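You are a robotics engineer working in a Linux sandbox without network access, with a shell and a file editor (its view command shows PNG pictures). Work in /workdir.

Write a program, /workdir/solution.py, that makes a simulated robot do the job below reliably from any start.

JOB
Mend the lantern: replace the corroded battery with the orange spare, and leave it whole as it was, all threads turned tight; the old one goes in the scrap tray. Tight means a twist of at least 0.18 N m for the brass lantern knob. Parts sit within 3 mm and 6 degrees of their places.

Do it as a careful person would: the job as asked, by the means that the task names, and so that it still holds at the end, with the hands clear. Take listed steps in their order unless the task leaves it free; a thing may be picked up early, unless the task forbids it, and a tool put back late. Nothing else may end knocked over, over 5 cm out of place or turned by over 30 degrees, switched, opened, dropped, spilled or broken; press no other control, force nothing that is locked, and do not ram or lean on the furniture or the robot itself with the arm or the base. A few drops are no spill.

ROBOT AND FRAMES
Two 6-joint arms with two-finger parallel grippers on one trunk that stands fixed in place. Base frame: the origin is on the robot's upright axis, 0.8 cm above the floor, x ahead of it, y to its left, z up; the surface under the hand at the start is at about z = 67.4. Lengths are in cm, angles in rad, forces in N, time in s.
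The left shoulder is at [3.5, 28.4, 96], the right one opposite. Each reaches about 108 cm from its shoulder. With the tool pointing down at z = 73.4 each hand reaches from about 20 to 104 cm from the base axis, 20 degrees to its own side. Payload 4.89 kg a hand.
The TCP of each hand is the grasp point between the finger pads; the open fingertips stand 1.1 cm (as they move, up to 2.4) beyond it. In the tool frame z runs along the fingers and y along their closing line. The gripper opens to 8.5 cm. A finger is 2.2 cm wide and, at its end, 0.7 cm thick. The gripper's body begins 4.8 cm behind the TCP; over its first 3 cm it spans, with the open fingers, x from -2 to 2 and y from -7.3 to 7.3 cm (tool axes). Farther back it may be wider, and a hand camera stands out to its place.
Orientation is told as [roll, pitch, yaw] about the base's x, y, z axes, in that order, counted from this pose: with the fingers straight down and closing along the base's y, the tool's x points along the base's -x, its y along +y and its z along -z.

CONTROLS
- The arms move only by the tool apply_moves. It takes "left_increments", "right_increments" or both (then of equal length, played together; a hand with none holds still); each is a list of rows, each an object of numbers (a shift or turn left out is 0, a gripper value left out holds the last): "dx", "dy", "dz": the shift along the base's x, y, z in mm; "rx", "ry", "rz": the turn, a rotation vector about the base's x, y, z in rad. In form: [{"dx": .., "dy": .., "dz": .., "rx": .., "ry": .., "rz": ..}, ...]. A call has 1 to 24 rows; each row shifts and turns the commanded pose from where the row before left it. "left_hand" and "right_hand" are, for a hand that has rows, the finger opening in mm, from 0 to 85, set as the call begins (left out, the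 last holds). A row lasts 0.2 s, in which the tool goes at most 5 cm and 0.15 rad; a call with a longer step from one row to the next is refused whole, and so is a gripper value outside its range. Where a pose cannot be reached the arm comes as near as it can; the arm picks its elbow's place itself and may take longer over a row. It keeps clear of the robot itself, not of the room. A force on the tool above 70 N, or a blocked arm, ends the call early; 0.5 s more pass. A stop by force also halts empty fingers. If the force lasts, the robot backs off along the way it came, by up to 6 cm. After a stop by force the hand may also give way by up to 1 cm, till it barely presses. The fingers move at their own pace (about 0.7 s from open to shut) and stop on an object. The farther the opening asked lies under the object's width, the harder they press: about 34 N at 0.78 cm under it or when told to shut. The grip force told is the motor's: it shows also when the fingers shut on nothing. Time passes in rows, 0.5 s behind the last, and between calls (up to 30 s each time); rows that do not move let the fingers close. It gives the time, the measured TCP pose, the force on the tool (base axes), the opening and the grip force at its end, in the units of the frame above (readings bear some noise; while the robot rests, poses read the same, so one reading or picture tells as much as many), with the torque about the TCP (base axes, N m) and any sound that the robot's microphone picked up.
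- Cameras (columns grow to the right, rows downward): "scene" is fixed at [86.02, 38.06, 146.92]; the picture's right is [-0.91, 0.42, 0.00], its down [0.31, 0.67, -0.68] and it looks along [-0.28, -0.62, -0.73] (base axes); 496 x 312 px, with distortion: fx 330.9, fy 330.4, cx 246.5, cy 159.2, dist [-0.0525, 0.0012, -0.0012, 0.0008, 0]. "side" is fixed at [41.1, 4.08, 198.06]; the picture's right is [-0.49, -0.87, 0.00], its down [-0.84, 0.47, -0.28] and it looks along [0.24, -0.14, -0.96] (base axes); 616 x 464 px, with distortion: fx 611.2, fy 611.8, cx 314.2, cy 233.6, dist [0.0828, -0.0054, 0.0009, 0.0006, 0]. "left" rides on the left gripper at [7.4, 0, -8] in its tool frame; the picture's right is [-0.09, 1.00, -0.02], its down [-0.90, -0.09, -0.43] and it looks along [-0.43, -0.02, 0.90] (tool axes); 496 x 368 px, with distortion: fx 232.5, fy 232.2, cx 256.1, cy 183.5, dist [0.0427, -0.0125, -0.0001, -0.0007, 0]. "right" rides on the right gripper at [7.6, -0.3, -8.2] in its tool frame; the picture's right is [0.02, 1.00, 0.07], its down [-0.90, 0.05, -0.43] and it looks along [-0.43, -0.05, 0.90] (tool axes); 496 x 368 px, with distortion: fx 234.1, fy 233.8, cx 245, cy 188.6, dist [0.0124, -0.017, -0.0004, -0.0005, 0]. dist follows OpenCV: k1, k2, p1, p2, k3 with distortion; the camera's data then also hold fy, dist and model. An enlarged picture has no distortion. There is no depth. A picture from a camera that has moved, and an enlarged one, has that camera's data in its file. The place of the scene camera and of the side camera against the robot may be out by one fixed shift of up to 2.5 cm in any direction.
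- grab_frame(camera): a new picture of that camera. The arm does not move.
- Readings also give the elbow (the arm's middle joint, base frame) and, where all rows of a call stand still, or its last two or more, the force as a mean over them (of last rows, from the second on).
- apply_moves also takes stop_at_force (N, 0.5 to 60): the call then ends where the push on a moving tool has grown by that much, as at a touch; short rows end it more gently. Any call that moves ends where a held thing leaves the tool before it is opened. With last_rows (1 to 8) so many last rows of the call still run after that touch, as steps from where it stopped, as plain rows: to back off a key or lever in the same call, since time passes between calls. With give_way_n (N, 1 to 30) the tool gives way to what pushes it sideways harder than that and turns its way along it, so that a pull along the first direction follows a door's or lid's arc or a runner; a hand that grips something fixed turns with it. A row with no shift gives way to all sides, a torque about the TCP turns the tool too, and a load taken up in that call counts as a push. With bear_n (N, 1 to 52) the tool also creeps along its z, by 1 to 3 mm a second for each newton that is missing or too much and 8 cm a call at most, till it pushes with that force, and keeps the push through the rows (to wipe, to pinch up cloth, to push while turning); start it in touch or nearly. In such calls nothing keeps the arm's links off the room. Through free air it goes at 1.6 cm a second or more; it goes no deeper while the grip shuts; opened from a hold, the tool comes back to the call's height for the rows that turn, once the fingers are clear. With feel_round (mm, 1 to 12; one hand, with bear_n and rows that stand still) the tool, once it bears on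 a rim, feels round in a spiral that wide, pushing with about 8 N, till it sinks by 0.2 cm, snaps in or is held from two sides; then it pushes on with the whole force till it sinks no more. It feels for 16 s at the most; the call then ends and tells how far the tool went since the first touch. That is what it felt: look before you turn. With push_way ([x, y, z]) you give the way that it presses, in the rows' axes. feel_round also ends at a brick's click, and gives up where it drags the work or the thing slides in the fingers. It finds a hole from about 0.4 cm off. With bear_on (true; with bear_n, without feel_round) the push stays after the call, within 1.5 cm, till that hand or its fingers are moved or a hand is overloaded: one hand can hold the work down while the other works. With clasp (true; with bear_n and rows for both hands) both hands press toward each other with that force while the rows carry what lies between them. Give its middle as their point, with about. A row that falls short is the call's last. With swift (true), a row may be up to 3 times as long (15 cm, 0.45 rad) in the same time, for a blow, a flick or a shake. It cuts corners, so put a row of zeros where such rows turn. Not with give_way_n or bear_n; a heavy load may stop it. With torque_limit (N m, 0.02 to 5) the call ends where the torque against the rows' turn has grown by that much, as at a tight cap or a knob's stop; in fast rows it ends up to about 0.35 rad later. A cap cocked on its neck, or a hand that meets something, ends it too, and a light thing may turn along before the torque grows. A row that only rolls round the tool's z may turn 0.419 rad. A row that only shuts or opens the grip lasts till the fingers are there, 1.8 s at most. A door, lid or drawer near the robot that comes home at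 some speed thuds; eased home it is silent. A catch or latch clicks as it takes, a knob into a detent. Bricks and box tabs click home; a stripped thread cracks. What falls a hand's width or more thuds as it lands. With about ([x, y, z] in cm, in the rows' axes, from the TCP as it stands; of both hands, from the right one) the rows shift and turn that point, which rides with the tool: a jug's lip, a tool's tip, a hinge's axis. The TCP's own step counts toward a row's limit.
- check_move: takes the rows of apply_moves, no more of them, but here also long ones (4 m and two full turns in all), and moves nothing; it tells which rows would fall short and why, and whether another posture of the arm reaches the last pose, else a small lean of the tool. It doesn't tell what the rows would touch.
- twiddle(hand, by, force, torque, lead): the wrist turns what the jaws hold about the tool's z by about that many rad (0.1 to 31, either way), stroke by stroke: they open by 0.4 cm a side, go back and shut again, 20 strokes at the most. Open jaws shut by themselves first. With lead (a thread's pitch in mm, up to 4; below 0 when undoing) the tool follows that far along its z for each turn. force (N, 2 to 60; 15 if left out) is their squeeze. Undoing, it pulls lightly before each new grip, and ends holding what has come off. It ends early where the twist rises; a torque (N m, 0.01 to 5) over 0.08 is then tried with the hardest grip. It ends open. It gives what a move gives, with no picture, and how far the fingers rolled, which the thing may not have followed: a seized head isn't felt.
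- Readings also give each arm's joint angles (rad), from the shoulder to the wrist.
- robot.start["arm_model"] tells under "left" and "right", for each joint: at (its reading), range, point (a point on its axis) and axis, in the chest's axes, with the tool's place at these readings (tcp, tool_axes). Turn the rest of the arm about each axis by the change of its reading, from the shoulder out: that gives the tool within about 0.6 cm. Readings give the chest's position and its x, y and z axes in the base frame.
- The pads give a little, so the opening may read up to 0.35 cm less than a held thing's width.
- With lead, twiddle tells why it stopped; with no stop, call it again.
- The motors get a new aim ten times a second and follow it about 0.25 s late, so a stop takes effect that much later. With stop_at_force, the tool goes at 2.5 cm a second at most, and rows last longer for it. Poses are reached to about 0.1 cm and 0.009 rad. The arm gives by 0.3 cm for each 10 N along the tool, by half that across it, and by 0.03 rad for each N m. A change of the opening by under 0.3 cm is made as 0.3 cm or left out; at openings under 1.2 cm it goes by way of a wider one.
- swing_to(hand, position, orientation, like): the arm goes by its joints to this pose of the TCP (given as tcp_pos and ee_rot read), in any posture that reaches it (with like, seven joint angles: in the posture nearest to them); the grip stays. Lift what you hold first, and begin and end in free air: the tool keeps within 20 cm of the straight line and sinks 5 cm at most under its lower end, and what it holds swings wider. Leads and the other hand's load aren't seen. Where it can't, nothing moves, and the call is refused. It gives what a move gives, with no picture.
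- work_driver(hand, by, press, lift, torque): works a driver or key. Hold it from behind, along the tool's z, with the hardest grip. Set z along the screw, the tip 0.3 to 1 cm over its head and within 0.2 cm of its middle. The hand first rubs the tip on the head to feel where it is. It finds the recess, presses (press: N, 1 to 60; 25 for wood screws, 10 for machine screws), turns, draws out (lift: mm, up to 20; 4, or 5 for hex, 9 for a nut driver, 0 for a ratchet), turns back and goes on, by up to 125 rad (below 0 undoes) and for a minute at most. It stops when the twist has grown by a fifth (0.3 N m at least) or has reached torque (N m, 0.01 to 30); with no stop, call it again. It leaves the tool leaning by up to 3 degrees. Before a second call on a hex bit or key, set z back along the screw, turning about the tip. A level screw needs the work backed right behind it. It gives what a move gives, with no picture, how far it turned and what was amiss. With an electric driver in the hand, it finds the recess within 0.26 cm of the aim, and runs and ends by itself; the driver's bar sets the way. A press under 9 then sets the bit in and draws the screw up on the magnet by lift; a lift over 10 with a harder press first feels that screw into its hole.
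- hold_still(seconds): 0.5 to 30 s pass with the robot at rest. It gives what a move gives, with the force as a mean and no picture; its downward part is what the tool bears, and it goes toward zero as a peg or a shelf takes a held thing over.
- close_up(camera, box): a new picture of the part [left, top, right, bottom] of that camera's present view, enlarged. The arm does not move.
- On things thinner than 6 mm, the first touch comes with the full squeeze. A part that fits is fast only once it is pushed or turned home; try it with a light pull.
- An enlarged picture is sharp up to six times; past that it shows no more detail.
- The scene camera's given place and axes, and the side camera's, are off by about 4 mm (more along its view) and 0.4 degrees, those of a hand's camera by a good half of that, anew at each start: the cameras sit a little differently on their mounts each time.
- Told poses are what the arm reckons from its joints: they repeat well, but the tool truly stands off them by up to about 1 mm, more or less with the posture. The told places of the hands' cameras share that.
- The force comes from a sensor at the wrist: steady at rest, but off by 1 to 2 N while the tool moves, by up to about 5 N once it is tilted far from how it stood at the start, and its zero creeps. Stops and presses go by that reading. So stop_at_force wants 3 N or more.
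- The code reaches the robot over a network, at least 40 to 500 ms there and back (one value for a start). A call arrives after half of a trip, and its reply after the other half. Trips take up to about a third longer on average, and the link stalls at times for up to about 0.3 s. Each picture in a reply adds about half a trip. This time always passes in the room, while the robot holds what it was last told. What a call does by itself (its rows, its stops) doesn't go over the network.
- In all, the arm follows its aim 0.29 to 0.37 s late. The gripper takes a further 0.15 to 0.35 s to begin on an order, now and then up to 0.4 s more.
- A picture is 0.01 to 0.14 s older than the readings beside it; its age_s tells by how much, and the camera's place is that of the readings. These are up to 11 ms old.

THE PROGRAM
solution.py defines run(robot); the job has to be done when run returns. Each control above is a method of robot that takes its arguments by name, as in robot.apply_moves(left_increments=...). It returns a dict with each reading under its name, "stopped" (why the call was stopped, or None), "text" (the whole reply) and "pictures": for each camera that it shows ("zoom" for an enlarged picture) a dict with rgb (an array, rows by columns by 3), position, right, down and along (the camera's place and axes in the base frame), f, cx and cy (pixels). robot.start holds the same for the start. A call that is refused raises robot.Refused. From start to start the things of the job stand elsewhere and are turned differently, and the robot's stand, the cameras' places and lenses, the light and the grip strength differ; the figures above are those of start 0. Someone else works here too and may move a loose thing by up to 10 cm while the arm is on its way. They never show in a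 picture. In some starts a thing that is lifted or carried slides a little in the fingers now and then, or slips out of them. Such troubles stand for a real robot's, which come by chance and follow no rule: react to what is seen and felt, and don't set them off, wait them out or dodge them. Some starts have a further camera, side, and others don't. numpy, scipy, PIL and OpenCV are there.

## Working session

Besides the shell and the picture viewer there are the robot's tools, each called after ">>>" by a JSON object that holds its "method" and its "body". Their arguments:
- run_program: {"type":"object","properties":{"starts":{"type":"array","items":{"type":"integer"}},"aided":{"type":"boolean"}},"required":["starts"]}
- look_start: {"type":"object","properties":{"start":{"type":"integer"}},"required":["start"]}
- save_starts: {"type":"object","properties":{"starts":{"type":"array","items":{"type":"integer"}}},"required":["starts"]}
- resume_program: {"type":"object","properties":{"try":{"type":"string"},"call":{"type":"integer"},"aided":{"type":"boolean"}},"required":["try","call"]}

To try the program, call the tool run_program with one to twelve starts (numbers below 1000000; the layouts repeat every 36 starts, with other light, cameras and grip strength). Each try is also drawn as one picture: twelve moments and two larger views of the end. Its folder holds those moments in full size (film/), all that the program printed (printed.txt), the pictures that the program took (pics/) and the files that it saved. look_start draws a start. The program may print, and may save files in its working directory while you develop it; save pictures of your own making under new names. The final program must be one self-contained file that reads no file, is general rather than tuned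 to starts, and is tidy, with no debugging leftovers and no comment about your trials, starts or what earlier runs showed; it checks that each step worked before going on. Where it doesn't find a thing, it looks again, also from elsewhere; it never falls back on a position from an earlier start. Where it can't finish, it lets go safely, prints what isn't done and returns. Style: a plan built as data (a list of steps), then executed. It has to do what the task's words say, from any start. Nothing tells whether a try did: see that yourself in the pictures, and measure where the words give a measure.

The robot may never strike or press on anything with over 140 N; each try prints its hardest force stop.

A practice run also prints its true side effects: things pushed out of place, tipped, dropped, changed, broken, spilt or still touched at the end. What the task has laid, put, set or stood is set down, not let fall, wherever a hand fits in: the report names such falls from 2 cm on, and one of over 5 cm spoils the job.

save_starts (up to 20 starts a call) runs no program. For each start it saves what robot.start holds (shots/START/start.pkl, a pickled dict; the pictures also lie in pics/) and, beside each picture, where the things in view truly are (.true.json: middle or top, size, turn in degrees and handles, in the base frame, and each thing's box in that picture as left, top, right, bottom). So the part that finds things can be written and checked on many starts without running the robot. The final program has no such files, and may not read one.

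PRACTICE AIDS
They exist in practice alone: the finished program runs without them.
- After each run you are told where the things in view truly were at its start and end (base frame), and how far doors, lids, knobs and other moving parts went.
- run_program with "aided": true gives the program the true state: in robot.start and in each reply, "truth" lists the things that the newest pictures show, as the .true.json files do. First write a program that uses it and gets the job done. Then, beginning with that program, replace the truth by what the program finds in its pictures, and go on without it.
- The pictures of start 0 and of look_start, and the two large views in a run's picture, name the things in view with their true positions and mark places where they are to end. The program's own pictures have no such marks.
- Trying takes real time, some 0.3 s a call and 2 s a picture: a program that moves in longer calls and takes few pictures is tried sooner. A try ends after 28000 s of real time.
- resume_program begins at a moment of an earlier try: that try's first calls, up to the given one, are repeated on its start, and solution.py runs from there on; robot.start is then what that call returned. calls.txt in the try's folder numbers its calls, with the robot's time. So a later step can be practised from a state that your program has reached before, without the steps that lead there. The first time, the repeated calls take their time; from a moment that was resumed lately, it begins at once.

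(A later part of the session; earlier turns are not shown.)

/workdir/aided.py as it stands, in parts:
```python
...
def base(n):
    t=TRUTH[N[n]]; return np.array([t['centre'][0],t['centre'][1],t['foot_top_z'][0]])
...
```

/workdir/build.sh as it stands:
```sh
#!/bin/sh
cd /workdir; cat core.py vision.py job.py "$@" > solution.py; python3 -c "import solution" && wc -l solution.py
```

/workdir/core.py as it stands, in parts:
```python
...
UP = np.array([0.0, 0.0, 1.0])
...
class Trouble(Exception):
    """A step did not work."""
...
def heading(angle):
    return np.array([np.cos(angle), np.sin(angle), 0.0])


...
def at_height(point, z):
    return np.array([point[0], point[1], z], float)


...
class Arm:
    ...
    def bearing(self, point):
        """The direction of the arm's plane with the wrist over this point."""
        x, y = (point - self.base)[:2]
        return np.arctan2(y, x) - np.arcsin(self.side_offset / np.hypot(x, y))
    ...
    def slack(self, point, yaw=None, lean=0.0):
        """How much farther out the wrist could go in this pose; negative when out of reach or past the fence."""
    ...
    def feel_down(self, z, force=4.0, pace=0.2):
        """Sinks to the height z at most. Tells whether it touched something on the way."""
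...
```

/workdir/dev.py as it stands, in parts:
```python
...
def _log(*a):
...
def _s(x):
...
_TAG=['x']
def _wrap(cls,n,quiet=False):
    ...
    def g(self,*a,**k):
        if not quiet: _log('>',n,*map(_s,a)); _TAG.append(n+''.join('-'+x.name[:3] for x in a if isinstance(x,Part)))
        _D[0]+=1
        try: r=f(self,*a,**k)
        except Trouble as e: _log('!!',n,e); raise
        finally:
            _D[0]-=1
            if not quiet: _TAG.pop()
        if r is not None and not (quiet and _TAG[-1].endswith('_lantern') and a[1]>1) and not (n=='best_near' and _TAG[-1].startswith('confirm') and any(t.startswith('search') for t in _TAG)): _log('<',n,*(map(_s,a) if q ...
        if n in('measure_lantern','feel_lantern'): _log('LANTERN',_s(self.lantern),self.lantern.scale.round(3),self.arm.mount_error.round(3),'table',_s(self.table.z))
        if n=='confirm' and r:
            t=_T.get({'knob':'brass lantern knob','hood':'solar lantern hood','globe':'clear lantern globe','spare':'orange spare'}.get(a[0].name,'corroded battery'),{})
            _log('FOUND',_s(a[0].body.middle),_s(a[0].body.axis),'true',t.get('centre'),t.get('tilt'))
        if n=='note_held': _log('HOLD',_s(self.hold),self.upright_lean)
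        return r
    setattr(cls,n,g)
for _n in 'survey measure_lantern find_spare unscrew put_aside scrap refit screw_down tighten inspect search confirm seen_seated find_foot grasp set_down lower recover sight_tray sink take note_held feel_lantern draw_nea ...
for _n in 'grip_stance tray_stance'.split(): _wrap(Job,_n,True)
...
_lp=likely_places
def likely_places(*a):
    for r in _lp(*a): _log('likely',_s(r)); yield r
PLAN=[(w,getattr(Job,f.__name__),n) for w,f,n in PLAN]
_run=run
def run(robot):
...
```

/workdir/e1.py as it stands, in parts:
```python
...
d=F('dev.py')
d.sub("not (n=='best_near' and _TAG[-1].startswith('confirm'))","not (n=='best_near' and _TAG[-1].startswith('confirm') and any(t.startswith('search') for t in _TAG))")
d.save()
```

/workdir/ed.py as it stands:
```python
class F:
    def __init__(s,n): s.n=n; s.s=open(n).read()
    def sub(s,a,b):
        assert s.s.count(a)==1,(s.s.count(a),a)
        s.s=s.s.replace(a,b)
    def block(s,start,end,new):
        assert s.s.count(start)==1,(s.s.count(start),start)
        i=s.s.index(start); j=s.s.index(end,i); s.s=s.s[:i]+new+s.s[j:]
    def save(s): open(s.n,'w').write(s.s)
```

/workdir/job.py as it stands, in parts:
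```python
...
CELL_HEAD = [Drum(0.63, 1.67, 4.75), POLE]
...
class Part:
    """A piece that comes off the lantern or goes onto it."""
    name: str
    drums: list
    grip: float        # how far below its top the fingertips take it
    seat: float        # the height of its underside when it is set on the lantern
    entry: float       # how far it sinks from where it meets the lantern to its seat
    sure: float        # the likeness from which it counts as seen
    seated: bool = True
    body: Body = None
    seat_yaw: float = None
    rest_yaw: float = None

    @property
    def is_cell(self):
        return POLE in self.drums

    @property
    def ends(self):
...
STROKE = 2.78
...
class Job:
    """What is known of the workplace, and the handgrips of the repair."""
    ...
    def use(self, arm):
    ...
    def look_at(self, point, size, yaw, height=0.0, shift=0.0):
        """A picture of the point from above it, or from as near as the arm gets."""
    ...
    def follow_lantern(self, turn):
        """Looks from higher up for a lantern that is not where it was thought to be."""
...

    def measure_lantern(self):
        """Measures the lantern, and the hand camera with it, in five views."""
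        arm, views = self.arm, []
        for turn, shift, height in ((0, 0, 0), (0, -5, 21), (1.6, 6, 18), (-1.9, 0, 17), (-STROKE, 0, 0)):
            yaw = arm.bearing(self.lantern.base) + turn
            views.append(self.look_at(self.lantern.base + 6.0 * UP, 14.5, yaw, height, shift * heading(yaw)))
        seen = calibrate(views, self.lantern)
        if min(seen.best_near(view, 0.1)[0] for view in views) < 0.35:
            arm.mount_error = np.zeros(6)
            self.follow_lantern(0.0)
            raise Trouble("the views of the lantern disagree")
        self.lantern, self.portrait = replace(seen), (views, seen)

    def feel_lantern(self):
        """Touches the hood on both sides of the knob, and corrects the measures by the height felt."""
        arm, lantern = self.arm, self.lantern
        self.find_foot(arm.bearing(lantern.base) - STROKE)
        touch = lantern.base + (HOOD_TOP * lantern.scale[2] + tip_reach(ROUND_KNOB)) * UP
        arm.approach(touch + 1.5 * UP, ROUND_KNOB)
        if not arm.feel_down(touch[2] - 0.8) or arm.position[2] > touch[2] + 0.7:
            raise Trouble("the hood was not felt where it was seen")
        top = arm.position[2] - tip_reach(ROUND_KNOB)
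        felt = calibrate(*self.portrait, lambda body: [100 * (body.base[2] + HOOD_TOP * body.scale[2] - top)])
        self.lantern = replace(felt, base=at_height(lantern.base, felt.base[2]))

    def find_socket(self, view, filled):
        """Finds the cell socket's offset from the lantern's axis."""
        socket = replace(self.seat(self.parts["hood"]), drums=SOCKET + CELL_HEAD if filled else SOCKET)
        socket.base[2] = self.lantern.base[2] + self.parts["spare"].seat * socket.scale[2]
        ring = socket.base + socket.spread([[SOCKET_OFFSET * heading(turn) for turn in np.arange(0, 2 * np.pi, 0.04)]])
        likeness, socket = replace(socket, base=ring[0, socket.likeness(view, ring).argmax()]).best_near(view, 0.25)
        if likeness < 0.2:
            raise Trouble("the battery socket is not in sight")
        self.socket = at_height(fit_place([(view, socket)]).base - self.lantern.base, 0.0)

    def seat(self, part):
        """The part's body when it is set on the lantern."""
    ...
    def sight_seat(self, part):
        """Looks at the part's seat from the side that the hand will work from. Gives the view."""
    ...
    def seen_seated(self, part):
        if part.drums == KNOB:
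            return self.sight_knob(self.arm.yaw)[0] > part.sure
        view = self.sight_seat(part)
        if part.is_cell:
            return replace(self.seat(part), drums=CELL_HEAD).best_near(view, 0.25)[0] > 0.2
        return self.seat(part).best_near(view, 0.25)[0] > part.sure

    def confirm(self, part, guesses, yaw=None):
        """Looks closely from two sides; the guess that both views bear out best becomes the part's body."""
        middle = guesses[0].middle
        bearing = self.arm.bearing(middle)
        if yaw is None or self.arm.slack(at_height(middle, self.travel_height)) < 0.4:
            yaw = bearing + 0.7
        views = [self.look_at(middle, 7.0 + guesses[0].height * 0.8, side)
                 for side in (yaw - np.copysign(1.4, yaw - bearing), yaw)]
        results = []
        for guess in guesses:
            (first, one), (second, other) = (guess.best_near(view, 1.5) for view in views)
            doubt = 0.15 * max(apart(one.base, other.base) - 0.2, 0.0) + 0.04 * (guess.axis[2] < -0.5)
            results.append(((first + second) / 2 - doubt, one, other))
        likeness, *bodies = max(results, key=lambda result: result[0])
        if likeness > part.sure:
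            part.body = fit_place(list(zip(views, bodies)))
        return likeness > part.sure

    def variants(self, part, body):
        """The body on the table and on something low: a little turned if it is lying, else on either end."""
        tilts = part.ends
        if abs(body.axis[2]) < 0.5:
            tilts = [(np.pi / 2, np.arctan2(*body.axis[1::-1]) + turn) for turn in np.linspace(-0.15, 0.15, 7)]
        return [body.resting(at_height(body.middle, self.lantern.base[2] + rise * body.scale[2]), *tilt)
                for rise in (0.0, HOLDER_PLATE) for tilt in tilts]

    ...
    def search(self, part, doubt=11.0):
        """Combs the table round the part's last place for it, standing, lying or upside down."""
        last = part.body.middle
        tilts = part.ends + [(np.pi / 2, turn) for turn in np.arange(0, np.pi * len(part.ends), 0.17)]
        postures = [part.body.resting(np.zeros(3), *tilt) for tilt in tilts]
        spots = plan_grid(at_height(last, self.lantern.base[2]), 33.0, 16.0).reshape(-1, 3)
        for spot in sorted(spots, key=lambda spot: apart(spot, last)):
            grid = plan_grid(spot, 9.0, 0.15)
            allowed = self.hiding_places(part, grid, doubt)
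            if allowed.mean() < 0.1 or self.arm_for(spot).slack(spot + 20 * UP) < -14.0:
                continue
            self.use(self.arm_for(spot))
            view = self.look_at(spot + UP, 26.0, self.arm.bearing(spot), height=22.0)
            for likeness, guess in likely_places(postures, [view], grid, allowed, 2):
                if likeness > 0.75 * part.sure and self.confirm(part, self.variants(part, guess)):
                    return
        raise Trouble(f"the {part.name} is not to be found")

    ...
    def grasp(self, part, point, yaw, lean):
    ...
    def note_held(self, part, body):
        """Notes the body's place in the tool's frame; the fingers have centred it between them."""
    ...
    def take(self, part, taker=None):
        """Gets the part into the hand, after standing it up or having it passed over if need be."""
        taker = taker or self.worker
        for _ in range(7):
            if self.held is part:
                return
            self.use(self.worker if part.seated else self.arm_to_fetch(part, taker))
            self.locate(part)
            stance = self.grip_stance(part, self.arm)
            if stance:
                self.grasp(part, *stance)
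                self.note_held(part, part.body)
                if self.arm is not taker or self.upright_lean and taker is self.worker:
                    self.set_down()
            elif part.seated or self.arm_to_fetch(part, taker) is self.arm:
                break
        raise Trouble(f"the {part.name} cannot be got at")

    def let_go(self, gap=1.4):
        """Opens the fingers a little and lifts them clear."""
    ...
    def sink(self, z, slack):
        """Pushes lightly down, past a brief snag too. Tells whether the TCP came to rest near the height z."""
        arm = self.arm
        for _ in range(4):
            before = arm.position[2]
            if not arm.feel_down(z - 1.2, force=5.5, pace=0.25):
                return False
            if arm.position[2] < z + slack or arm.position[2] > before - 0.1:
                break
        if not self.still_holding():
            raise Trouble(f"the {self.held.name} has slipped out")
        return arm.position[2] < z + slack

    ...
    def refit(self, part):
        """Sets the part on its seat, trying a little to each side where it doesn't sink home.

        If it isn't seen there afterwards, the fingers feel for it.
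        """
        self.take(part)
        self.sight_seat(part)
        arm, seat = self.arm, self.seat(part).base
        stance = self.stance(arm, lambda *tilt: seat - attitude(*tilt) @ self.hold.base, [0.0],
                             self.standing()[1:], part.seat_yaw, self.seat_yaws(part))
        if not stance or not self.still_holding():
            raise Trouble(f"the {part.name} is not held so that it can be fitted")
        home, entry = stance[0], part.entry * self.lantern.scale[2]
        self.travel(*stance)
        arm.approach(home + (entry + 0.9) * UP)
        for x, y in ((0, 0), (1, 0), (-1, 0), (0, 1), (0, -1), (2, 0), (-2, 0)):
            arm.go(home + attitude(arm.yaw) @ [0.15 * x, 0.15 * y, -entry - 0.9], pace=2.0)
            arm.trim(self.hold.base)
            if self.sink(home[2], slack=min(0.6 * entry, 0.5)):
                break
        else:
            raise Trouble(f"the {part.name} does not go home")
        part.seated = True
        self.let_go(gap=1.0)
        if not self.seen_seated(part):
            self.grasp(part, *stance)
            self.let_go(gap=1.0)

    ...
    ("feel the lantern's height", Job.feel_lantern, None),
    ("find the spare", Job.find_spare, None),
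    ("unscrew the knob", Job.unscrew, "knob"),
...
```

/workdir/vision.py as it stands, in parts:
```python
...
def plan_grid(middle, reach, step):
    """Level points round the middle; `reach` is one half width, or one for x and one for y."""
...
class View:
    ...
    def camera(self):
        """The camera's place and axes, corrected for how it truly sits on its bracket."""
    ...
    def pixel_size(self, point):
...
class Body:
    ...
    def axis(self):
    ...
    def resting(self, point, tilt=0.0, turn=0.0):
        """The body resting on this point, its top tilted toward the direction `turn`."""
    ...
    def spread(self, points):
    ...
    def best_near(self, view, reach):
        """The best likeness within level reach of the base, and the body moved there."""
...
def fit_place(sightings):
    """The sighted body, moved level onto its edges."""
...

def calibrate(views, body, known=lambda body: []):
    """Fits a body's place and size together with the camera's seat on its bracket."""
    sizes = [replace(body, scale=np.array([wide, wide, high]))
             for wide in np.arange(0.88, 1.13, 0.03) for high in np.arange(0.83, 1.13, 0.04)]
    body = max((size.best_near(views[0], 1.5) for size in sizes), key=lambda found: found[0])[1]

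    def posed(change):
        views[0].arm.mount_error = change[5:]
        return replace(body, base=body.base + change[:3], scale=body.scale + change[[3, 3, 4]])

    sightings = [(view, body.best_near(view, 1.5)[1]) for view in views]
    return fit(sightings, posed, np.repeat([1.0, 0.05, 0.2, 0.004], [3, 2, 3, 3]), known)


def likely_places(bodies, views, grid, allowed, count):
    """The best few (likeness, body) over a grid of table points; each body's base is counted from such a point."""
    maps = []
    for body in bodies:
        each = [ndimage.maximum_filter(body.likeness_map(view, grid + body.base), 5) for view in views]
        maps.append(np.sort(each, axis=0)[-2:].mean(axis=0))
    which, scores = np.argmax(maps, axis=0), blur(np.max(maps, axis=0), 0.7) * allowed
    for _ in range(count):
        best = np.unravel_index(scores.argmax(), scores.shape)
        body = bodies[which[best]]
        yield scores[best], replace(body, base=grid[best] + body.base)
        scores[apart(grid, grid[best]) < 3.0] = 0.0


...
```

```bash
cd /workdir && python3 - <<'E'
from ed import F
j=F('job.py')
j.block('    def measure_lantern(self):','    def feel_lantern(self):','''    def portray(self, stations, known=lambda body: []):
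        """Views of the lantern from (roll, shift, height) stations, and the lantern fitted to them with the camera."""
        arm, views = self.arm, []
        for roll, shift, height in stations:
            yaw = arm.bearing(self.lantern.base) + roll
            views.append(self.look_at(self.lantern.base + 6.0 * UP, 14.5, yaw, height, shift * heading(yaw)))
        seen = calibrate(views, self.lantern, known)
        if min(seen.best_near(view, 0.1)[0] for view in views) < 0.33:
            arm.mount_error = np.zeros(6)
            self.follow_lantern(1.5)
            raise Trouble(f"the {arm.side} hand's views of the lantern disagree")
        return views, seen

    def measure_lantern(self):
        self.portrait = self.portray([(0, 0, 0), (0, -5, 21), (1.6, 6, 18), (-1.9, 0, 17), (-STROKE, 0, 0)])
        self.lantern = replace(self.portrait[1])

''')
j.sub('''    def find_socket(self, view, filled):''','''    def gauge_helper(self):
        """Finds how the helping hand's camera sits, from its views of the lantern, whose height and size are known."""
        self.use(self.helper)
        z, scale = self.lantern.base[2], self.lantern.scale
        self.portray([(1.7, 0, 18), (0.9, 0, 23), (-1.4, 0, 17)],
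                     lambda body: np.r_[100 * (body.base[2] - z), 1000 * (body.scale - scale)])

    def find_socket(self, view, filled):''')
j.sub('''    ("find the spare", Job.find_spare, None),''','''    ("gauge the helping hand's camera", Job.gauge_helper, None),
    ("find the spare", Job.find_spare, None),''')
j.sub('''        view = self.sight_seat(part)
        if part.is_cell:
            return replace(self.seat(part), drums=CELL_HEAD).best_near(view, 0.25)[0] > 0.2
        return self.seat(part).best_near(view, 0.25)[0] > part.sure
''','''        view = self.sight_seat(part)
        if not part.is_cell:
            return self.seat(part).best_near(view, 0.25)[0] > part.sure
        inside = replace(self.seat(part), drums=CELL_HEAD)
        on_rim = replace(inside, base=inside.base + inside.spread(part.entry * UP))
        return inside.best_near(view, 0.25)[0] > max(0.2, on_rim.best_near(view, 0.5)[0] - 0.04)
''')
j.block('''        if yaw is None or self.arm.slack(at_height(middle''','    def variants(self','''        sides = (bearing - 1.4, bearing + 1.4)
        if yaw is not None and self.arm.slack(at_height(middle, self.travel_height)) > 0.0:
            sides = (yaw - np.copysign(1.4, yaw - bearing), yaw)
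        views = [self.look_at(middle, 7.0 + guesses[0].height * 0.8, side) for side in sides]
        shifts = plan_grid(np.zeros(3), 1.5, 1.5 * views[0].pixel_size(middle))
        likeness, body = max((next(likely_places([guess], views, shifts)) for guess in guesses),
                             key=lambda found: found[0] - 0.04 * (found[1].axis[2] < -0.5))
        if likeness > part.sure:
            part.body = fit_place([(view, body.best_near(view, 0.15)[1]) for view in views])
        return likeness > part.sure

''')
j.sub('''        tilts = part.ends + [(np.pi / 2, turn) for turn in np.arange(0, np.pi * len(part.ends), 0.17)]
        postures = [part.body.resting(np.zeros(3), *tilt) for tilt in tilts]
''','''        sides = [(np.pi / 2, turn) for turn in np.arange(0, np.pi * len(part.ends), 0.17)]
        kinds = [[part.body.resting(np.zeros(3), *tilt) for tilt in tilts] for tilts in (part.ends, sides)]
''')
j.sub('''            for likeness, guess in likely_places(postures, [view], grid, allowed, 2):
''','''            finds = [found for postures in kinds for found in likely_places(postures, [view], grid, allowed, 2)]
            for likeness, guess in sorted(finds, key=lambda found: -found[0])[:3]:
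''')
j.sub("arm.feel_down(z - 1.2, force=5.5, pace=0.25)","arm.feel_down(z - 2.2, force=5.5, pace=0.25)")
j.sub('''        """Sets the part on its seat, trying a little to each side where it doesn't sink home.

        If it isn't seen there afterwards, the fingers feel for it.
        """''','''        """Sets the part on its seat, trying a little to each side where it doesn't sink home.

        A part that isn't seen there afterwards is felt for and fitted anew; the second time, the feel decides.
        """''')
j.sub('''            self.grasp(part, *stance)
            self.let_go(gap=1.0)
''','''            self.grasp(part, *stance)
            if not part.doubted:
                part.doubted = True
                self.note_held(part, self.seat(part))
                raise Trouble(f"the {part.name} does not seem to sit right")
            self.let_go(gap=1.0)
''')
j.sub('''    seated: bool = True
''','''    seated: bool = True
    doubted: bool = False
''')
j.save()
v=F('vision.py')
v.sub("def likely_places(bodies, views, grid, allowed, count):","def likely_places(bodies, views, grid, allowed=True, count=1):")
v.sub("def calibrate(views, body, known=lambda body: []):","def calibrate(views, body, known):")
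v.save()
d=F('dev.py')
d.sub("if n in('measure_lantern','feel_lantern'):","if n=='gauge_helper': _log('HELPER',self.arm.mount_error.round(3))\n        if n in('measure_lantern','feel_lantern'):")
d.sub("'survey measure_lantern","'survey gauge_helper measure_lantern")
d.sub("_TAG[-1].endswith('_lantern')","_TAG[-1].endswith(('_lantern','_helper'))")
d.sub("(n=='best_near' and _TAG[-1].startswith('confirm') and any(t.startswith('search') for t in _TAG))","(n=='best_near' and _TAG[-1].startswith('confirm'))")
d.sub("    for r in _lp(*a): _log('likely',_s(r)); yield r","    for r in _lp(*a):\n        if r[0]>.2 or not(_TAG[-1].startswith('confirm') and any(t.startswith('search') for t in _TAG)): _log('likely',_s(r))\n        yield r")
d.save()
E
./build.sh dev.py; python3 lg.py 023_start117 111 152 | cut -c1-110;  python3 lg.py 023_start117 373 470 x | cut -c1-110
```

```text
1503 solution.py
111 > put_aside knob
112 > take knob
113 > set_down
114 > lower [ 90.48 -18.5 75.42] 0.12 0.00
115 .85 r [85.67 -7.4 88.03] [-0.002 2.829] F [0.2 0.5 0.2] T 0.0 w 0.0 ST the held thing left the tool; the c
116 !! lower stopped in row 5 (right hand): the held thing left the tool; the commanded pose is now the measur
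119 > recover
120 .86 r [85.68 -7.45 88.05] [0.0 2.829] F [0.1 0.7 0.3] T 0.01 w 0.0
121 .87 r [85.68 -7.45 88.05] [0.0 2.829] F [-0.2 0.3 0.1] T 0.01 w 1.4
122 > seen_seated knob
123 > sight_knob 2.83
125 .88 r [83.71 -2.91 87.51] [0.0 2.831] F [0.2 -0.3 0.2] T 0.01 w 8.53
126 < best_near v18 1.50 = (0.46,B[83.68 -2.9 72.56])
128 < sight_knob = (0.55,0.60)
129 < seen_seated = True
130 > put_aside knob
131 > take knob
133 .90 r [83.71 -2.91 87.51] [0.0 3.094] F [0.1 -0.3 0.2] T 0.01 w 8.53
134 < best_near v19 1.50 = (0.53,B[83.67 -2.87 72.56])
137 > grasp knob [83.65 -2.87 85.58] 3.09 0.00
138 .92 r [83.71 -2.91 87.51] [0.0 3.094] F [0.2 -0.1 0.5] T 0.01 w 8.53
139 .93 r [83.71 -2.91 87.51] [0.0 3.094] F [0.1 -0.2 0.2] T 0.01 w 4.05
140 .94 r [83.69 -2.91 85.59] [0.0 3.094] F [-0.4 -0.3 0.7] T 0.01 w 4.05
141 .95 r [83.69 -2.9 85.61] [0.0 3.093] F [-0.4 0.1 0.7] T -0.01 w 2.15
142 > note_held knob B[83.65 -2.87 82.65]
143 HOLD B[-0.04 -0. 2.96][ 0. 0. -1.] -0.0
144 > set_down
145 > lower [ 90.46 -18.5 75.52] 0.12 0.00
146 .96 r [90.46 -18.58 88.12] [0.003 0.124] F [0.0 0.2 -0.5] T 0.0 w 2.15
147 .97 r [90.44 -18.49 77.05] [0.003 0.117] F [0.0 -0.2 -0.1] T 0.01 w 2.15
148 > sink 75.52 1.20
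149 .98 r [90.46 -18.51 75.41] [0.003 0.117] F [-0.1 -0.1 0.8] T 0.01 w 2.15 stopped in row 1d): the force on 
150 < sink = True
151 < lower = True
152 .99 r [90.44 -18.52 87.57] [0.003 0.117] F [-0.5 -0.3 -0.4] T -0.02 w 3.52
373 > refit spare
374 > take spare
382 > confirm spare (B[93.82 10.88 72.56]) 0.41
386 < best_near v71 1.50 = (0.26,B[94.83 11.33 72.56])
387 < best_near v72 1.50 = (0.38,B[94.61 11.97 72.56])
388 < confirm = True
389 FOUND [94.61 11.96 74.97] [0. 0. 1.] true [93.8 11.1 76.1] 0
391 > grasp spare [93.73 11.41 77.14] 0.56 0.70
398 > note_held spare B[94.61 11.96 72.56]
399 HOLD B[ 2.18 -0. 4.24][-0.64 -0. -0.76] 0.7
400 > set_down
401 > lower [ 78.94 -39.34 77.21] -0.15 0.70
405 > sink 77.21 1.20
407 < sink = False
408 < lower = False
409 !! set_down the spare did not meet the table
412 > recover
414 > set_down
415 > lower [ 74.44 -33.43 77.21] -0.07 0.70
419 > sink 77.21 2.30
421 < sink = False
422 < lower = False
423 !! set_down the spare did not meet the table
425 > recover
427 > set_down
428 > lower [78.94 6.1 77.21] 0.14 0.70
432 > sink 77.21 2.30
433 .272 r [78.83 6.02 76.21] [-0.701 0.148] F [-0.2 1.3 2.0] T -0.15 w 1.25 stopped in row 1d): the force on 
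434 < sink = True
435 < lower = True
437 > refit spare
438 > take spare
444 > confirm spare (B[79.89 6.18 72.56]) -0.55
447 < best_near v73 1.50 = (0.53,B[78.52 5.98 72.56])
448 < best_near v74 1.50 = (0.53,B[78.52 5.93 72.56])
449 < confirm = True
450 FOUND [78.51 5.96 74.97] [ 0. -0. 1.] true [78.6 5.9 75.0] 0
452 > grasp spare [78.51 5.96 77.52] -0.27 0.00
460 > note_held spare B[78.51 5.96 72.56]
461 HOLD B[0.06 0. 4.99][ 0. 0. -1.] -0.0
464 < best_near v75 1.50 = (0.61,B[83.54 -2.94 72.56])
466 < best_near v75 0.25 = (0.56,B[83.7 -1.73 75.12])
470 > sink 80.11
```

```bash
cd /workdir && python3 lg.py 023_start117 96 112 | cut -c1-110; grep -n "^ *\. 85 " runs/023_start117/log.txt
```

```text
96 .72 r [83.68 -2.87 85.36] [-0.003 3.091] F [-1.3 -0.7 7.5] T -0.02 w 2.12
97 .73 r [83.68 -2.88 85.37] [-0.005 3.093] F [0.0 -0.5 -7.3] T 0.0 w 2.12
98 .74 r [83.7 -2.87 85.36] [-0.003 3.093] F [-0.2 -0.3 0.3] T 0.0 w 2.12
99 .75 r [83.67 -2.88 85.39] [-0.003 -2.464] F [0.4 -0.4 0.2] T 0.02 w 3.33
100 .76 r [83.66 -2.86 85.46] [-0.003 3.089] F [-1.7 -0.7 7.1] T -0.02 w 2.2
101 .77 r [83.66 -2.86 85.46] [-0.005 3.091] F [-0.5 0.2 -5.4] T -0.01 w 2.2
102 .78 r [83.67 -2.86 85.46] [-0.003 3.091] F [-0.5 0.1 -1.2] T 0.0 w 2.2
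103 .79 r [83.68 -2.85 85.47] [-0.004 -2.466] F [0.1 0.1 0.0] T 0.01 w 3.35
104 .80 r [83.7 -2.83 85.51] [-0.002 3.089] F [-1.8 -0.5 7.4] T -0.02 w 2.15
105 .81 r [83.71 -2.84 85.72] [-0.002 3.093] F [0.1 0.0 -0.6] T 0.01 w 2.15
106 .82 r [83.71 -2.83 86.06] [-0.002 3.093] F [-0.1 -0.1 -0.9] T 0.0 w 2.15
107 .83 r [83.7 -2.83 86.42] [-0.002 3.093] F [-0.1 -0.1 -0.9] T 0.0 w 2.15
108 .84 r [83.71 -2.84 87.04] [-0.002 3.093] F [0.0 0.1 -0.8] T -0.01 w 2.15
109 > note_held knob B[83.68 -2.9 84.18]
110 HOLD B[-0.03 0. 2.86][ 0. 0. -1.] -0.0
111 > put_aside knob
112 > take knob
115:   . 85 198.9 r [85.67, -7.4, 88.03] [-0.002, 2.829] F [0.2, 0.5, 0.2] T 0.0 w 0.0 stopped in row 5): the held thing left the tool; the comma
```

>>> {"method": "run_program", "body": {"starts": [117,122,144,145,148,149,152,153,154,157,158,160], "aided": true}}

```text
start 117: the program ran to its end; ended at 722 s after 306 calls; force stops 0; side effects: none; picture: runs/026_start117/film.png
truly, at the start (base frame, cm): cast lantern foot middle [85.9, -2.2, 78.0], turned -98.0 degrees; clear lantern globe middle [85.9, -2.2, 77.2], turned -98.0 degrees; solar lantern hood middle [85.9, -2.2, 81.1], turned -98.0 degrees; orange spare middle [93.8, 11.1, 76.1], turned 165.0 degrees; brass lantern knob middle [85.9, -2.2, 83.2], turned -61.0 degrees; corroded battery middle [86.1, -1.0, 77.5], turned -98.0 degrees; scrap top [86.6, -30.6, 72.9], turned -101.0 degrees
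truly, at the end (base frame, cm): cast lantern foot middle [84.2, -3.1, 78.0], turned -106.0 degrees; clear lantern globe middle [84.2, -3.2, 77.2], turned -105.0 degrees; solar lantern hood middle [84.2, -3.2, 81.0], turned -104.0 degrees; orange spare middle [84.5, -1.9, 77.5], turned 36.0 degrees; brass lantern knob middle [84.2, -3.1, 83.0], turned 46.0 degrees; corroded battery middle [86.7, -30.6, 73.6], turned 19.0 degrees; scrap top [86.7, -30.6, 72.9], turned -101.0 degrees
truly, parts that move: tachometer button slides from 0 (shut) to 2 (open) mm: -0 at the start, -0 to -0 on the way, -0 at the end; pickup leads turns from -4 (shut) to 30 (open) degrees: 0.2 at the start, 0.2 to 0.2 on the way, 0.2 at the end; copper pickup ring turns from -20 (shut) to 20 (open) degrees: 0.1 at the start, 0.1 to 0.1 on the way, 0.1 at the end; light meter power button slides from 0 (shut) to 2 (open) mm: -0 at the start, -0 to -0 on the way, -0 at the end; tester jaw slides from 8 (shut) to 0 (open) mm: 0 at the start, 0 to 0 on the way, 0 at the end
The knob is tightened to 0.35 N m.
The lantern is mended.

start 122: the program ran to its end; ended at 809 s after 300 calls; force stops 0; side effects: none; picture: runs/026_start122/film.png
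truly, at the start (base frame, cm): cast lantern foot middle [92.4, -17.9, 75.0], turned -86.0 degrees; clear lantern globe middle [92.4, -17.9, 74.2], turned -86.0 degrees; solar lantern hood middle [92.4, -17.9, 78.0], turned -86.0 degrees; orange spare middle [97.7, 11.0, 73.1], turned -43.0 degrees; brass lantern knob middle [92.4, -17.9, 79.9], turned -86.0 degrees; corroded battery middle [92.3, -16.6, 74.5], turned -86.0 degrees; scrap top [86.7, -35.3, 70.0], turned -95.0 degrees; scrap tray middle [86.7, -35.3, 70.8], turned -95.0 degrees
truly, at the end (base frame, cm): cast lantern foot middle [90.5, -18.0, 75.0], turned -86.0 degrees; clear lantern globe middle [90.5, -18.0, 74.2], turned -89.0 degrees; solar lantern hood middle [90.4, -18.0, 78.0], turned -86.0 degrees; orange spare middle [90.4, -16.8, 74.5], turned -162.0 degrees; brass lantern knob middle [90.5, -18.0, 79.9], turned 136.0 degrees; corroded battery middle [87.3, -35.5, 70.7], turned -118.0 degrees; scrap top [86.7, -35.3, 70.0], turned -95.0 degrees
truly, parts that move: tachometer button slides from 0 (shut) to 2 (open) mm: -0 at the start, -0 to -0 on the way, -0 at the end; copper pickup ring turns from -20 (shut) to 20 (open) degrees: -1.3 at the start, -1.3 to -1.3 on the way, -1.3 at the end; tester jaw slides from 9 (shut) to 0 (open) mm: 0 at the start, 0 to 0 on the way, 0 at the end
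The knob is tightened to 0.39 N m.
The lantern is mended.

start 144: the program ran to its end; ended at 125 s after 54 calls; force stops 0; side effects: none; picture: runs/026_start144/film.png
truly, at the start (base frame, cm): cast lantern foot middle [84.7, -14.9, 72.9], turned -37.0 degrees; clear lantern globe middle [84.7, -14.9, 72.2], turned -37.0 degrees; solar lantern hood middle [84.7, -14.9, 76.1], turned -37.0 degrees; orange spare middle [79.1, 9.1, 71.0], turned 138.0 degrees; brass lantern knob middle [84.7, -14.9, 78.1], turned 175.0 degrees; corroded battery middle [83.7, -14.2, 72.5], turned -37.0 degrees; scrap top [80.3, -36.1, 67.8], turned -107.0 degrees; spare cell holder middle [80.9, 8.6, 68.7], turned -120.0 degrees; scrap tray middle [80.3, -36.1, 68.5], turned -107.0 degrees
truly, at the end (base frame, cm): cast lantern foot middle [84.7, -14.9, 72.9], turned -37.0 degrees; clear lantern globe middle [84.7, -15.0, 72.2], turned -37.0 degrees; solar lantern hood middle [84.7, -15.0, 76.1], turned -37.0 degrees; orange spare middle [79.1, 9.1, 71.0], turned 138.0 degrees; brass lantern knob middle [84.7, -14.9, 78.1], turned 175.0 degrees; corroded battery middle [83.7, -14.2, 72.5], turned -37.0 degrees; scrap top [80.3, -36.1, 67.8], turned -107.0 degrees
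truly, parts that move: tachometer button slides from 0 (shut) to 2 (open) mm: -0 at the start, -0 to -0 on the way, -0 at the end; tester jaw slides from 9 (shut) to 0 (open) mm: 0 at the start, 0 to 0 on the way, 0 at the end
Trouble: the hood was not felt where it was seen
Trouble: the hood was not felt where it was seen
Trouble: the hood was not felt where it was seen
Trouble: the hood was not felt where it was seen
Not done: feel the lantern's height; gauge the helping hand's camera; find the spare; unscrew the knob; put the knob aside; put the hood aside; put the globe aside; lay the old battery in the scrap tray; put the spare in; put the globe back; put the hood back; set the knob on the rod; screw the knob tight; stand the lantern where it was; look the work over; take the hands away.

start 145: the program ran to its end; ended at 695 s after 299 calls; force stops 0; side effects: none; picture: runs/026_start145/film.png
truly, at the start (base frame, cm): cast lantern foot middle [78.2, -23.3, 73.6], turned -148.0 degrees; clear lantern globe middle [78.2, -23.3, 72.9], turned -148.0 degrees; solar lantern hood middle [78.2, -23.3, 76.7], turned -148.0 degrees; orange spare middle [80.6, 2.9, 71.8], turned -107.0 degrees; brass lantern knob middle [78.2, -23.3, 78.7], turned -100.0 degrees; corroded battery middle [79.2, -22.6, 73.2], turned -148.0 degrees; scrap top [74.8, -46.3, 68.6], turned -104.0 degrees; scrap tray middle [74.8, -46.3, 69.3], turned -104.0 degrees; spare cell holder middle [79.3, 5.4, 69.5], turned -92.0 degrees; tester jaw middle [87.7, -60.9, 70.5], slid to 0.0 (shut 0.9, open 0.0); battery tester middle [87.5, -57.7, 69.6], turned -115.0 degrees
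truly, at the end (base frame, cm): cast lantern foot middle [78.3, -23.2, 73.6], turned -149.0 degrees; clear lantern globe middle [78.4, -23.3, 72.9], turned 131.0 degrees; solar lantern hood middle [78.4, -23.3, 76.7], turned -148.0 degrees; orange spare middle [79.4, -22.6, 73.2], turned 82.0 degrees; brass lantern knob middle [78.3, -23.2, 78.6], turned 93.0 degrees; corroded battery middle [74.3, -46.4, 69.3], turned 52.0 degrees; scrap top [74.8, -46.3, 68.6], turned -104.0 degrees; scrap tray middle [74.8, -46.3, 69.3], turned -104.0 degrees
truly, parts that move: tester jaw slides from 9 (shut) to 0 (open) mm: 0 at the start, 0 to 0 on the way, 0 at the end; tachometer button slides from 0 (shut) to 2 (open) mm: -0 at the start, -0 to -0 on the way, -0 at the end; copper pickup ring turns from -20 (shut) to 20 (open) degrees: 0.5 at the start, 0.5 to 0.5 on the way, 0.5 at the end; light meter power button slides from 0 (shut) to 2 (open) mm: -0 at the start, -0 to -0 on the way, -0 at the end
Trouble: the fingers missed the globe
The knob is tightened to 0.34 N m.
The lantern is mended.

start 148: the program ran to its end; ended at 640 s after 249 calls; force stops 0; side effects: none; picture: runs/026_start148/film.png
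truly, at the start (base frame, cm): cast lantern foot middle [92.3, 20.8, 69.0], turned -15.0 degrees; clear lantern globe middle [92.3, 20.8, 68.3], turned -15.0 degrees; solar lantern hood middle [92.3, 20.8, 71.8], turned -15.0 degrees; orange spare middle [90.0, 37.9, 67.2], turned 27.0 degrees; brass lantern knob middle [92.3, 20.8, 73.8], turned 91.0 degrees; corroded battery middle [91.1, 21.2, 68.6], turned -15.0 degrees; scrap top [95.0, 2.0, 64.3], turned -77.0 degrees; spare cell holder middle [88.0, 40.9, 65.1], turned -87.0 degrees
truly, at the end (base frame, cm): cast lantern foot middle [92.5, 20.9, 69.0], turned -17.0 degrees; clear lantern globe middle [92.6, 20.9, 68.3], turned -17.0 degrees; solar lantern hood middle [92.6, 20.9, 71.8], turned -18.0 degrees; orange spare middle [91.3, 21.3, 68.6], turned 5.0 degrees; brass lantern knob middle [92.5, 20.9, 73.6], turned 113.0 degrees; corroded battery middle [95.2, 2.0, 64.9], turned 26.0 degrees; scrap top [95.0, 2.0, 64.3], turned -77.0 degrees
truly, parts that move: tachometer button slides from 0 (shut) to 2 (open) mm: -0 at the start, -0 to -0 on the way, -0 at the end; light meter power button slides from 0 (shut) to 2 (open) mm: -0 at the start, -0 to -0 on the way, -0 at the end; tester jaw slides from 9 (shut) to 0 (open) mm: 0 at the start, 0 to 0 on the way, 0 at the end
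The knob is tightened to 0.37 N m.
The lantern is mended.

start 149: the program ran to its end; ended at 608 s after 254 calls; force stops 0; side effects: none; picture: runs/026_start149/film.png
truly, at the start (base frame, cm): cast lantern foot middle [73.4, 37.9, 69.8], turned -69.0 degrees; clear lantern globe middle [73.4, 37.9, 69.1], turned -69.0 degrees; solar lantern hood middle [73.4, 37.9, 72.7], turned -69.0 degrees; orange spare middle [70.0, 50.2, 68.1], turned 34.0 degrees; brass lantern knob middle [73.4, 37.9, 74.6], turned 39.0 degrees; corroded battery middle [73.0, 39.1, 69.4], turned -69.0 degrees; scrap top [83.6, 11.8, 65.2], turned -111.0 degrees; spare cell holder middle [69.7, 50.0, 66.0], turned -59.0 degrees; flashlight button middle [82.6, 74.7, 67.7], slid to -0.0 (shut 0.0, open 0.2); red flashlight middle [81.6, 74.0, 66.5], turned 37.0 degrees
truly, at the end (base frame, cm): cast lantern foot middle [73.5, 38.0, 69.8], turned -69.0 degrees; clear lantern globe middle [73.6, 38.0, 69.1], turned -70.0 degrees; solar lantern hood middle [73.6, 38.0, 72.7], turned -73.0 degrees; orange spare middle [73.1, 39.1, 69.4], turned -54.0 degrees; brass lantern knob middle [73.5, 38.0, 74.5], turned -88.0 degrees; corroded battery middle [83.1, 12.5, 65.8], turned -126.0 degrees; scrap top [83.6, 11.8, 65.2], turned -111.0 degrees; spare cell holder middle [69.7, 50.0, 66.0], turned -59.0 degrees
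truly, parts that move: flashlight button slides from 0 (shut) to 2 (open) mm: -0 at the start, -0 to -0 on the way, -0 at the end; light meter power button slides from 0 (shut) to 2 (open) mm: -0 at the start, -0 to -0 on the way, -0 at the end; copper pickup ring turns from -20 (shut) to 20 (open) degrees: -2.7 at the start, -2.7 to -2.7 on the way, -2.7 at the end; pickup leads turns from -4 (shut) to 30 (open) degrees: -1.2 at the start, -1.2 to -1.2 on the way, -1.2 at the end; tachometer button slides from 0 (shut) to 2 (open) mm: -0 at the start, -0 to -0 on the way, -0 at the end; compass needle turns from 0 (shut) to 360 (open) degrees: 0 at the start, 0 to 0 on the way, 0 at the end; tester jaw slides from 8 (shut) to 0 (open) mm: 0 at the start, 0 to 0 on the way, 0 at the end
The knob is tightened to 0.39 N m.
The lantern is mended.

start 152: the program ran to its end; ended at 690 s after 257 calls; force stops 0; side effects: none; picture: runs/026_start152/film.png
truly, at the start (base frame, cm): cast lantern foot middle [86.2, 6.5, 73.3], turned -85.0 degrees; clear lantern globe middle [86.2, 6.5, 72.6], turned -85.0 degrees; solar lantern hood middle [86.2, 6.5, 76.3], turned -85.0 degrees; orange spare middle [82.0, 30.7, 71.4], turned 147.0 degrees; brass lantern knob middle [86.2, 6.5, 78.3], turned -85.0 degrees; corroded battery middle [86.1, 7.7, 72.8], turned -85.0 degrees; scrap top [88.2, -9.0, 68.3], turned -94.0 degrees; spare cell holder middle [83.9, 32.2, 69.2], turned -93.0 degrees; scrap tray middle [88.2, -9.0, 69.0], turned -94.0 degrees
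truly, at the end (base frame, cm): cast lantern foot middle [86.2, 6.5, 73.3], turned -85.0 degrees; clear lantern globe middle [86.2, 6.4, 72.5], turned -85.0 degrees; solar lantern hood middle [86.3, 6.4, 76.3], turned -85.0 degrees; orange spare middle [86.1, 7.6, 72.8], turned 61.0 degrees; brass lantern knob middle [86.2, 6.5, 78.3], turned -95.0 degrees; corroded battery middle [88.8, -9.1, 68.9], turned -138.0 degrees; scrap top [88.2, -9.0, 68.3], turned -94.0 degrees
truly, parts that move: tachometer button slides from 0 (shut) to 2 (open) mm: -0 at the start, -0 to -0 on the way, -0 at the end; pickup leads turns from -4 (shut) to 30 (open) degrees: -1.3 at the start, -1.3 to -1.3 on the way, -1.3 at the end; copper pickup ring turns from -20 (shut) to 20 (open) degrees: -2.8 at the start, -2.8 to -2.8 on the way, -2.8 at the end; light meter power button slides from 0 (shut) to 2 (open) mm: -0 at the start, -0 to -0 on the way, -0 at the end; tester jaw slides from 8 (shut) to 0 (open) mm: 0 at the start, 0 to 0 on the way, 0 at the end
The knob is tightened to 0.40 N m.
The lantern is mended.

start 153: the program ran to its end; ended at 721 s after 302 calls; force stops 0; side effects: none; picture: runs/026_start153/film.png
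truly, at the start (base frame, cm): cast lantern foot middle [85.9, -2.2, 78.0], turned -98.0 degrees; clear lantern globe middle [85.9, -2.2, 77.2], turned -98.0 degrees; solar lantern hood middle [85.9, -2.2, 81.1], turned -98.0 degrees; orange spare middle [93.8, 11.1, 76.1], turned 165.0 degrees; brass lantern knob middle [85.9, -2.2, 83.2], turned -61.0 degrees; corroded battery middle [86.1, -1.0, 77.5], turned -98.0 degrees; scrap top [86.6, -30.6, 72.9], turned -101.0 degrees
truly, at the end (base frame, cm): cast lantern foot middle [83.7, -3.0, 78.0], turned -103.0 degrees; clear lantern globe middle [83.7, -2.9, 77.2], turned -103.0 degrees; solar lantern hood middle [83.7, -2.9, 81.0], turned -103.0 degrees; orange spare middle [84.0, -1.8, 77.5], turned 38.0 degrees; brass lantern knob middle [83.7, -3.0, 83.0], turned 69.0 degrees; corroded battery middle [85.5, -29.7, 73.6], turned 66.0 degrees; scrap top [86.6, -30.6, 72.9], turned -101.0 degrees
truly, parts that move: tachometer button slides from 0 (shut) to 2 (open) mm: -0 at the start, -0 to -0 on the way, -0 at the end; copper pickup ring turns from -20 (shut) to 20 (open) degrees: 0.1 at the start, 0.1 to 0.1 on the way, 0.1 at the end; light meter power button slides from 0 (shut) to 2 (open) mm: -0 at the start, -0 to -0 on the way, -0 at the end; tester jaw slides from 8 (shut) to 0 (open) mm: 0 at the start, 0 to 0 on the way, 0 at the end
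The knob is tightened to 0.36 N m.
The lantern is mended.

start 154: the program ran to its end; ended at 653 s after 261 calls; force stops 0; side effects: none; picture: runs/026_start154/film.png
truly, at the start (base frame, cm): cast lantern foot middle [81.1, 29.9, 72.6], turned -135.0 degrees; clear lantern globe middle [81.1, 29.9, 71.9], turned -135.0 degrees; solar lantern hood middle [81.1, 29.9, 75.4], turned -135.0 degrees; orange spare middle [80.5, 42.8, 70.8], turned -113.0 degrees; brass lantern knob middle [81.1, 29.9, 77.4], turned -19.0 degrees; corroded battery middle [81.9, 30.7, 72.2], turned -135.0 degrees; scrap top [88.3, 4.9, 67.9], turned -114.0 degrees; spare cell holder middle [79.5, 44.1, 68.7], turned -111.0 degrees; scrap tray middle [88.3, 4.9, 68.6], turned -114.0 degrees
truly, at the end (base frame, cm): cast lantern foot middle [81.2, 30.0, 72.6], turned -134.0 degrees; clear lantern globe middle [81.2, 29.9, 71.9], turned -135.0 degrees; solar lantern hood middle [81.2, 29.9, 75.4], turned -135.0 degrees; orange spare middle [82.0, 30.8, 72.2], turned 103.0 degrees; brass lantern knob middle [81.2, 30.0, 77.3], turned -20.0 degrees; corroded battery middle [88.7, 5.1, 68.5], turned 51.0 degrees; scrap top [88.4, 4.8, 67.9], turned -114.0 degrees; spare cell holder middle [79.5, 44.1, 68.7], turned -111.0 degrees
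truly, parts that move: light meter power button slides from 0 (shut) to 2 (open) mm: -0 at the start, -0 to -0 on the way, -0 at the end; copper pickup ring turns from -20 (shut) to 20 (open) degrees: -2.6 at the start, -2.6 to -2.6 on the way, -2.6 at the end; tachometer button slides from 0 (shut) to 2 (open) mm: -0 at the start, -0 to -0 on the way, -0 at the end; tester jaw slides from 8 (shut) to 0 (open) mm: 0 at the start, 0 to 0 on the way, 0 at the end
The knob is tightened to 0.34 N m.
The lantern is mended.

start 157: the program ran to its end; ended at 732 s after 278 calls; force stops 0; side effects: none; picture: runs/026_start157/film.png
truly, at the start (base frame, cm): cast lantern foot middle [75.9, 13.1, 72.6], turned -59.0 degrees; clear lantern globe middle [75.9, 13.1, 71.9], turned -59.0 degrees; solar lantern hood middle [75.9, 13.1, 75.6], turned -59.0 degrees; orange spare middle [80.0, 34.4, 70.8], turned 163.0 degrees; brass lantern knob middle [75.9, 13.1, 77.6], turned 115.0 degrees; corroded battery middle [75.3, 14.1, 72.2], turned -59.0 degrees; scrap top [89.5, -3.7, 67.7], turned -64.0 degrees; spare cell holder middle [78.5, 36.7, 68.5], turned -102.0 degrees
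truly, at the end (base frame, cm): cast lantern foot middle [76.0, 12.9, 72.6], turned -58.0 degrees; clear lantern globe middle [76.1, 12.9, 71.9], turned -58.0 degrees; solar lantern hood middle [76.0, 12.9, 75.6], turned -59.0 degrees; orange spare middle [75.3, 14.0, 72.2], turned 99.0 degrees; brass lantern knob middle [76.0, 12.9, 77.5], turned -168.0 degrees; corroded battery middle [89.7, -3.5, 68.4], turned 134.0 degrees; scrap top [89.5, -3.7, 67.7], turned -65.0 degrees
truly, parts that move: tachometer button slides from 0 (shut) to 2 (open) mm: -0 at the start, -0 to -0 on the way, -0 at the end; light meter power button slides from 0 (shut) to 2 (open) mm: -0 at the start, -0 to -0 on the way, -0 at the end; pickup leads turns from -4 (shut) to 30 (open) degrees: 0.2 at the start, 0.2 to 0.2 on the way, 0.2 at the end; copper pickup ring turns from -20 (shut) to 20 (open) degrees: 0 at the start, 0 to 0 on the way, 0 at the end; flashlight button slides from 0 (shut) to 2 (open) mm: -0 at the start, -0 to -0 on the way, -0 at the end; tester jaw slides from 8 (shut) to 0 (open) mm: 0 at the start, 0 to 0 on the way, 0 at the end
The knob is tightened to 0.37 N m.
The lantern is mended.

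start 158: the program ran to its end; ended at 727 s after 305 calls; force stops 0; side effects: none; picture: runs/026_start158/film.png
truly, at the start (base frame, cm): cast lantern foot middle [92.4, -17.9, 75.0], turned -86.0 degrees; clear lantern globe middle [92.4, -17.9, 74.2], turned -86.0 degrees; solar lantern hood middle [92.4, -17.9, 78.0], turned -86.0 degrees; orange spare middle [97.7, 11.0, 73.1], turned -43.0 degrees; brass lantern knob middle [92.4, -17.9, 79.9], turned -86.0 degrees; corroded battery middle [92.3, -16.6, 74.5], turned -86.0 degrees; scrap top [86.7, -35.3, 70.0], turned -95.0 degrees; scrap tray middle [86.7, -35.3, 70.8], turned -95.0 degrees
truly, at the end (base frame, cm): cast lantern foot middle [90.5, -18.1, 75.0], turned -86.0 degrees; clear lantern globe middle [90.6, -18.1, 74.2], turned -86.0 degrees; solar lantern hood middle [90.6, -18.1, 78.0], turned -86.0 degrees; orange spare middle [90.5, -16.8, 74.5], turned -151.0 degrees; brass lantern knob middle [90.5, -18.1, 79.9], turned 138.0 degrees; corroded battery middle [86.8, -35.4, 70.7], turned 62.0 degrees; scrap top [86.7, -35.3, 70.0], turned -95.0 degrees
truly, parts that move: tachometer button slides from 0 (shut) to 2 (open) mm: -0 at the start, -0 to -0 on the way, -0 at the end; pickup leads turns from -4 (shut) to 30 (open) degrees: -0.7 at the start, -0.7 to -0.7 on the way, -0.7 at the end; copper pickup ring turns from -20 (shut) to 20 (open) degrees: -1.3 at the start, -1.3 to -1.3 on the way, -1.3 at the end; light meter power button slides from 0 (shut) to 2 (open) mm: -0 at the start, -0 to -0 on the way, -0 at the end; flashlight button slides from 0 (shut) to 2 (open) mm: -0 at the start, -0 to -0 on the way, -0 at the end; tester jaw slides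 from 9 (shut) to 0 (open) mm: 0 at the start, 0 to 0 on the way, 0 at the end
The knob is tightened to 0.36 N m.
The lantern is mended.

start 160: the program ran to its end; ended at 687 s after 278 calls; force stops 0; side effects: none; picture: runs/026_start160/film.png
truly, at the start (base frame, cm): cast lantern foot middle [86.5, -9.1, 74.0], turned -117.0 degrees; clear lantern globe middle [86.5, -9.1, 73.3], turned -117.0 degrees; solar lantern hood middle [86.5, -9.1, 76.9], turned -117.0 degrees; orange spare middle [93.1, 10.6, 72.3], turned -93.0 degrees; brass lantern knob middle [86.5, -9.1, 78.8], turned 120.0 degrees; corroded battery middle [87.0, -8.0, 73.6], turned -117.0 degrees; scrap top [88.1, -40.3, 69.4], turned -97.0 degrees; spare cell holder middle [94.0, 10.7, 70.1], turned -78.0 degrees
truly, at the end (base frame, cm): cast lantern foot middle [86.5, -9.1, 74.0], turned -120.0 degrees; clear lantern globe middle [86.5, -9.1, 73.3], turned -120.0 degrees; solar lantern hood middle [86.5, -9.1, 76.9], turned -119.0 degrees; orange spare middle [87.1, -8.0, 73.6], turned 71.0 degrees; brass lantern knob middle [86.5, -9.1, 78.7], turned 1.0 degrees; corroded battery middle [88.6, -40.5, 70.0], turned -130.0 degrees; scrap top [88.2, -40.3, 69.4], turned -97.0 degrees
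truly, parts that move: light meter power button slides from 0 (shut) to 2 (open) mm: -0 at the start, -0 to -0 on the way, -0 at the end; tachometer button slides from 0 (shut) to 2 (open) mm: -0 at the start, -0 to -0 on the way, -0 at the end; copper pickup ring turns from -20 (shut) to 20 (open) degrees: -0.5 at the start, -0.5 to -0.5 on the way, -0.5 at the end; flashlight button slides from 0 (shut) to 2 (open) mm: -0 at the start, -0 to -0 on the way, -0 at the end; tester jaw slides from 9 (shut) to 0 (open) mm: 0 at the start, 0 to 0 on the way, 0 at the end
The knob is tightened to 0.36 N m.
The lantern is mended.
```

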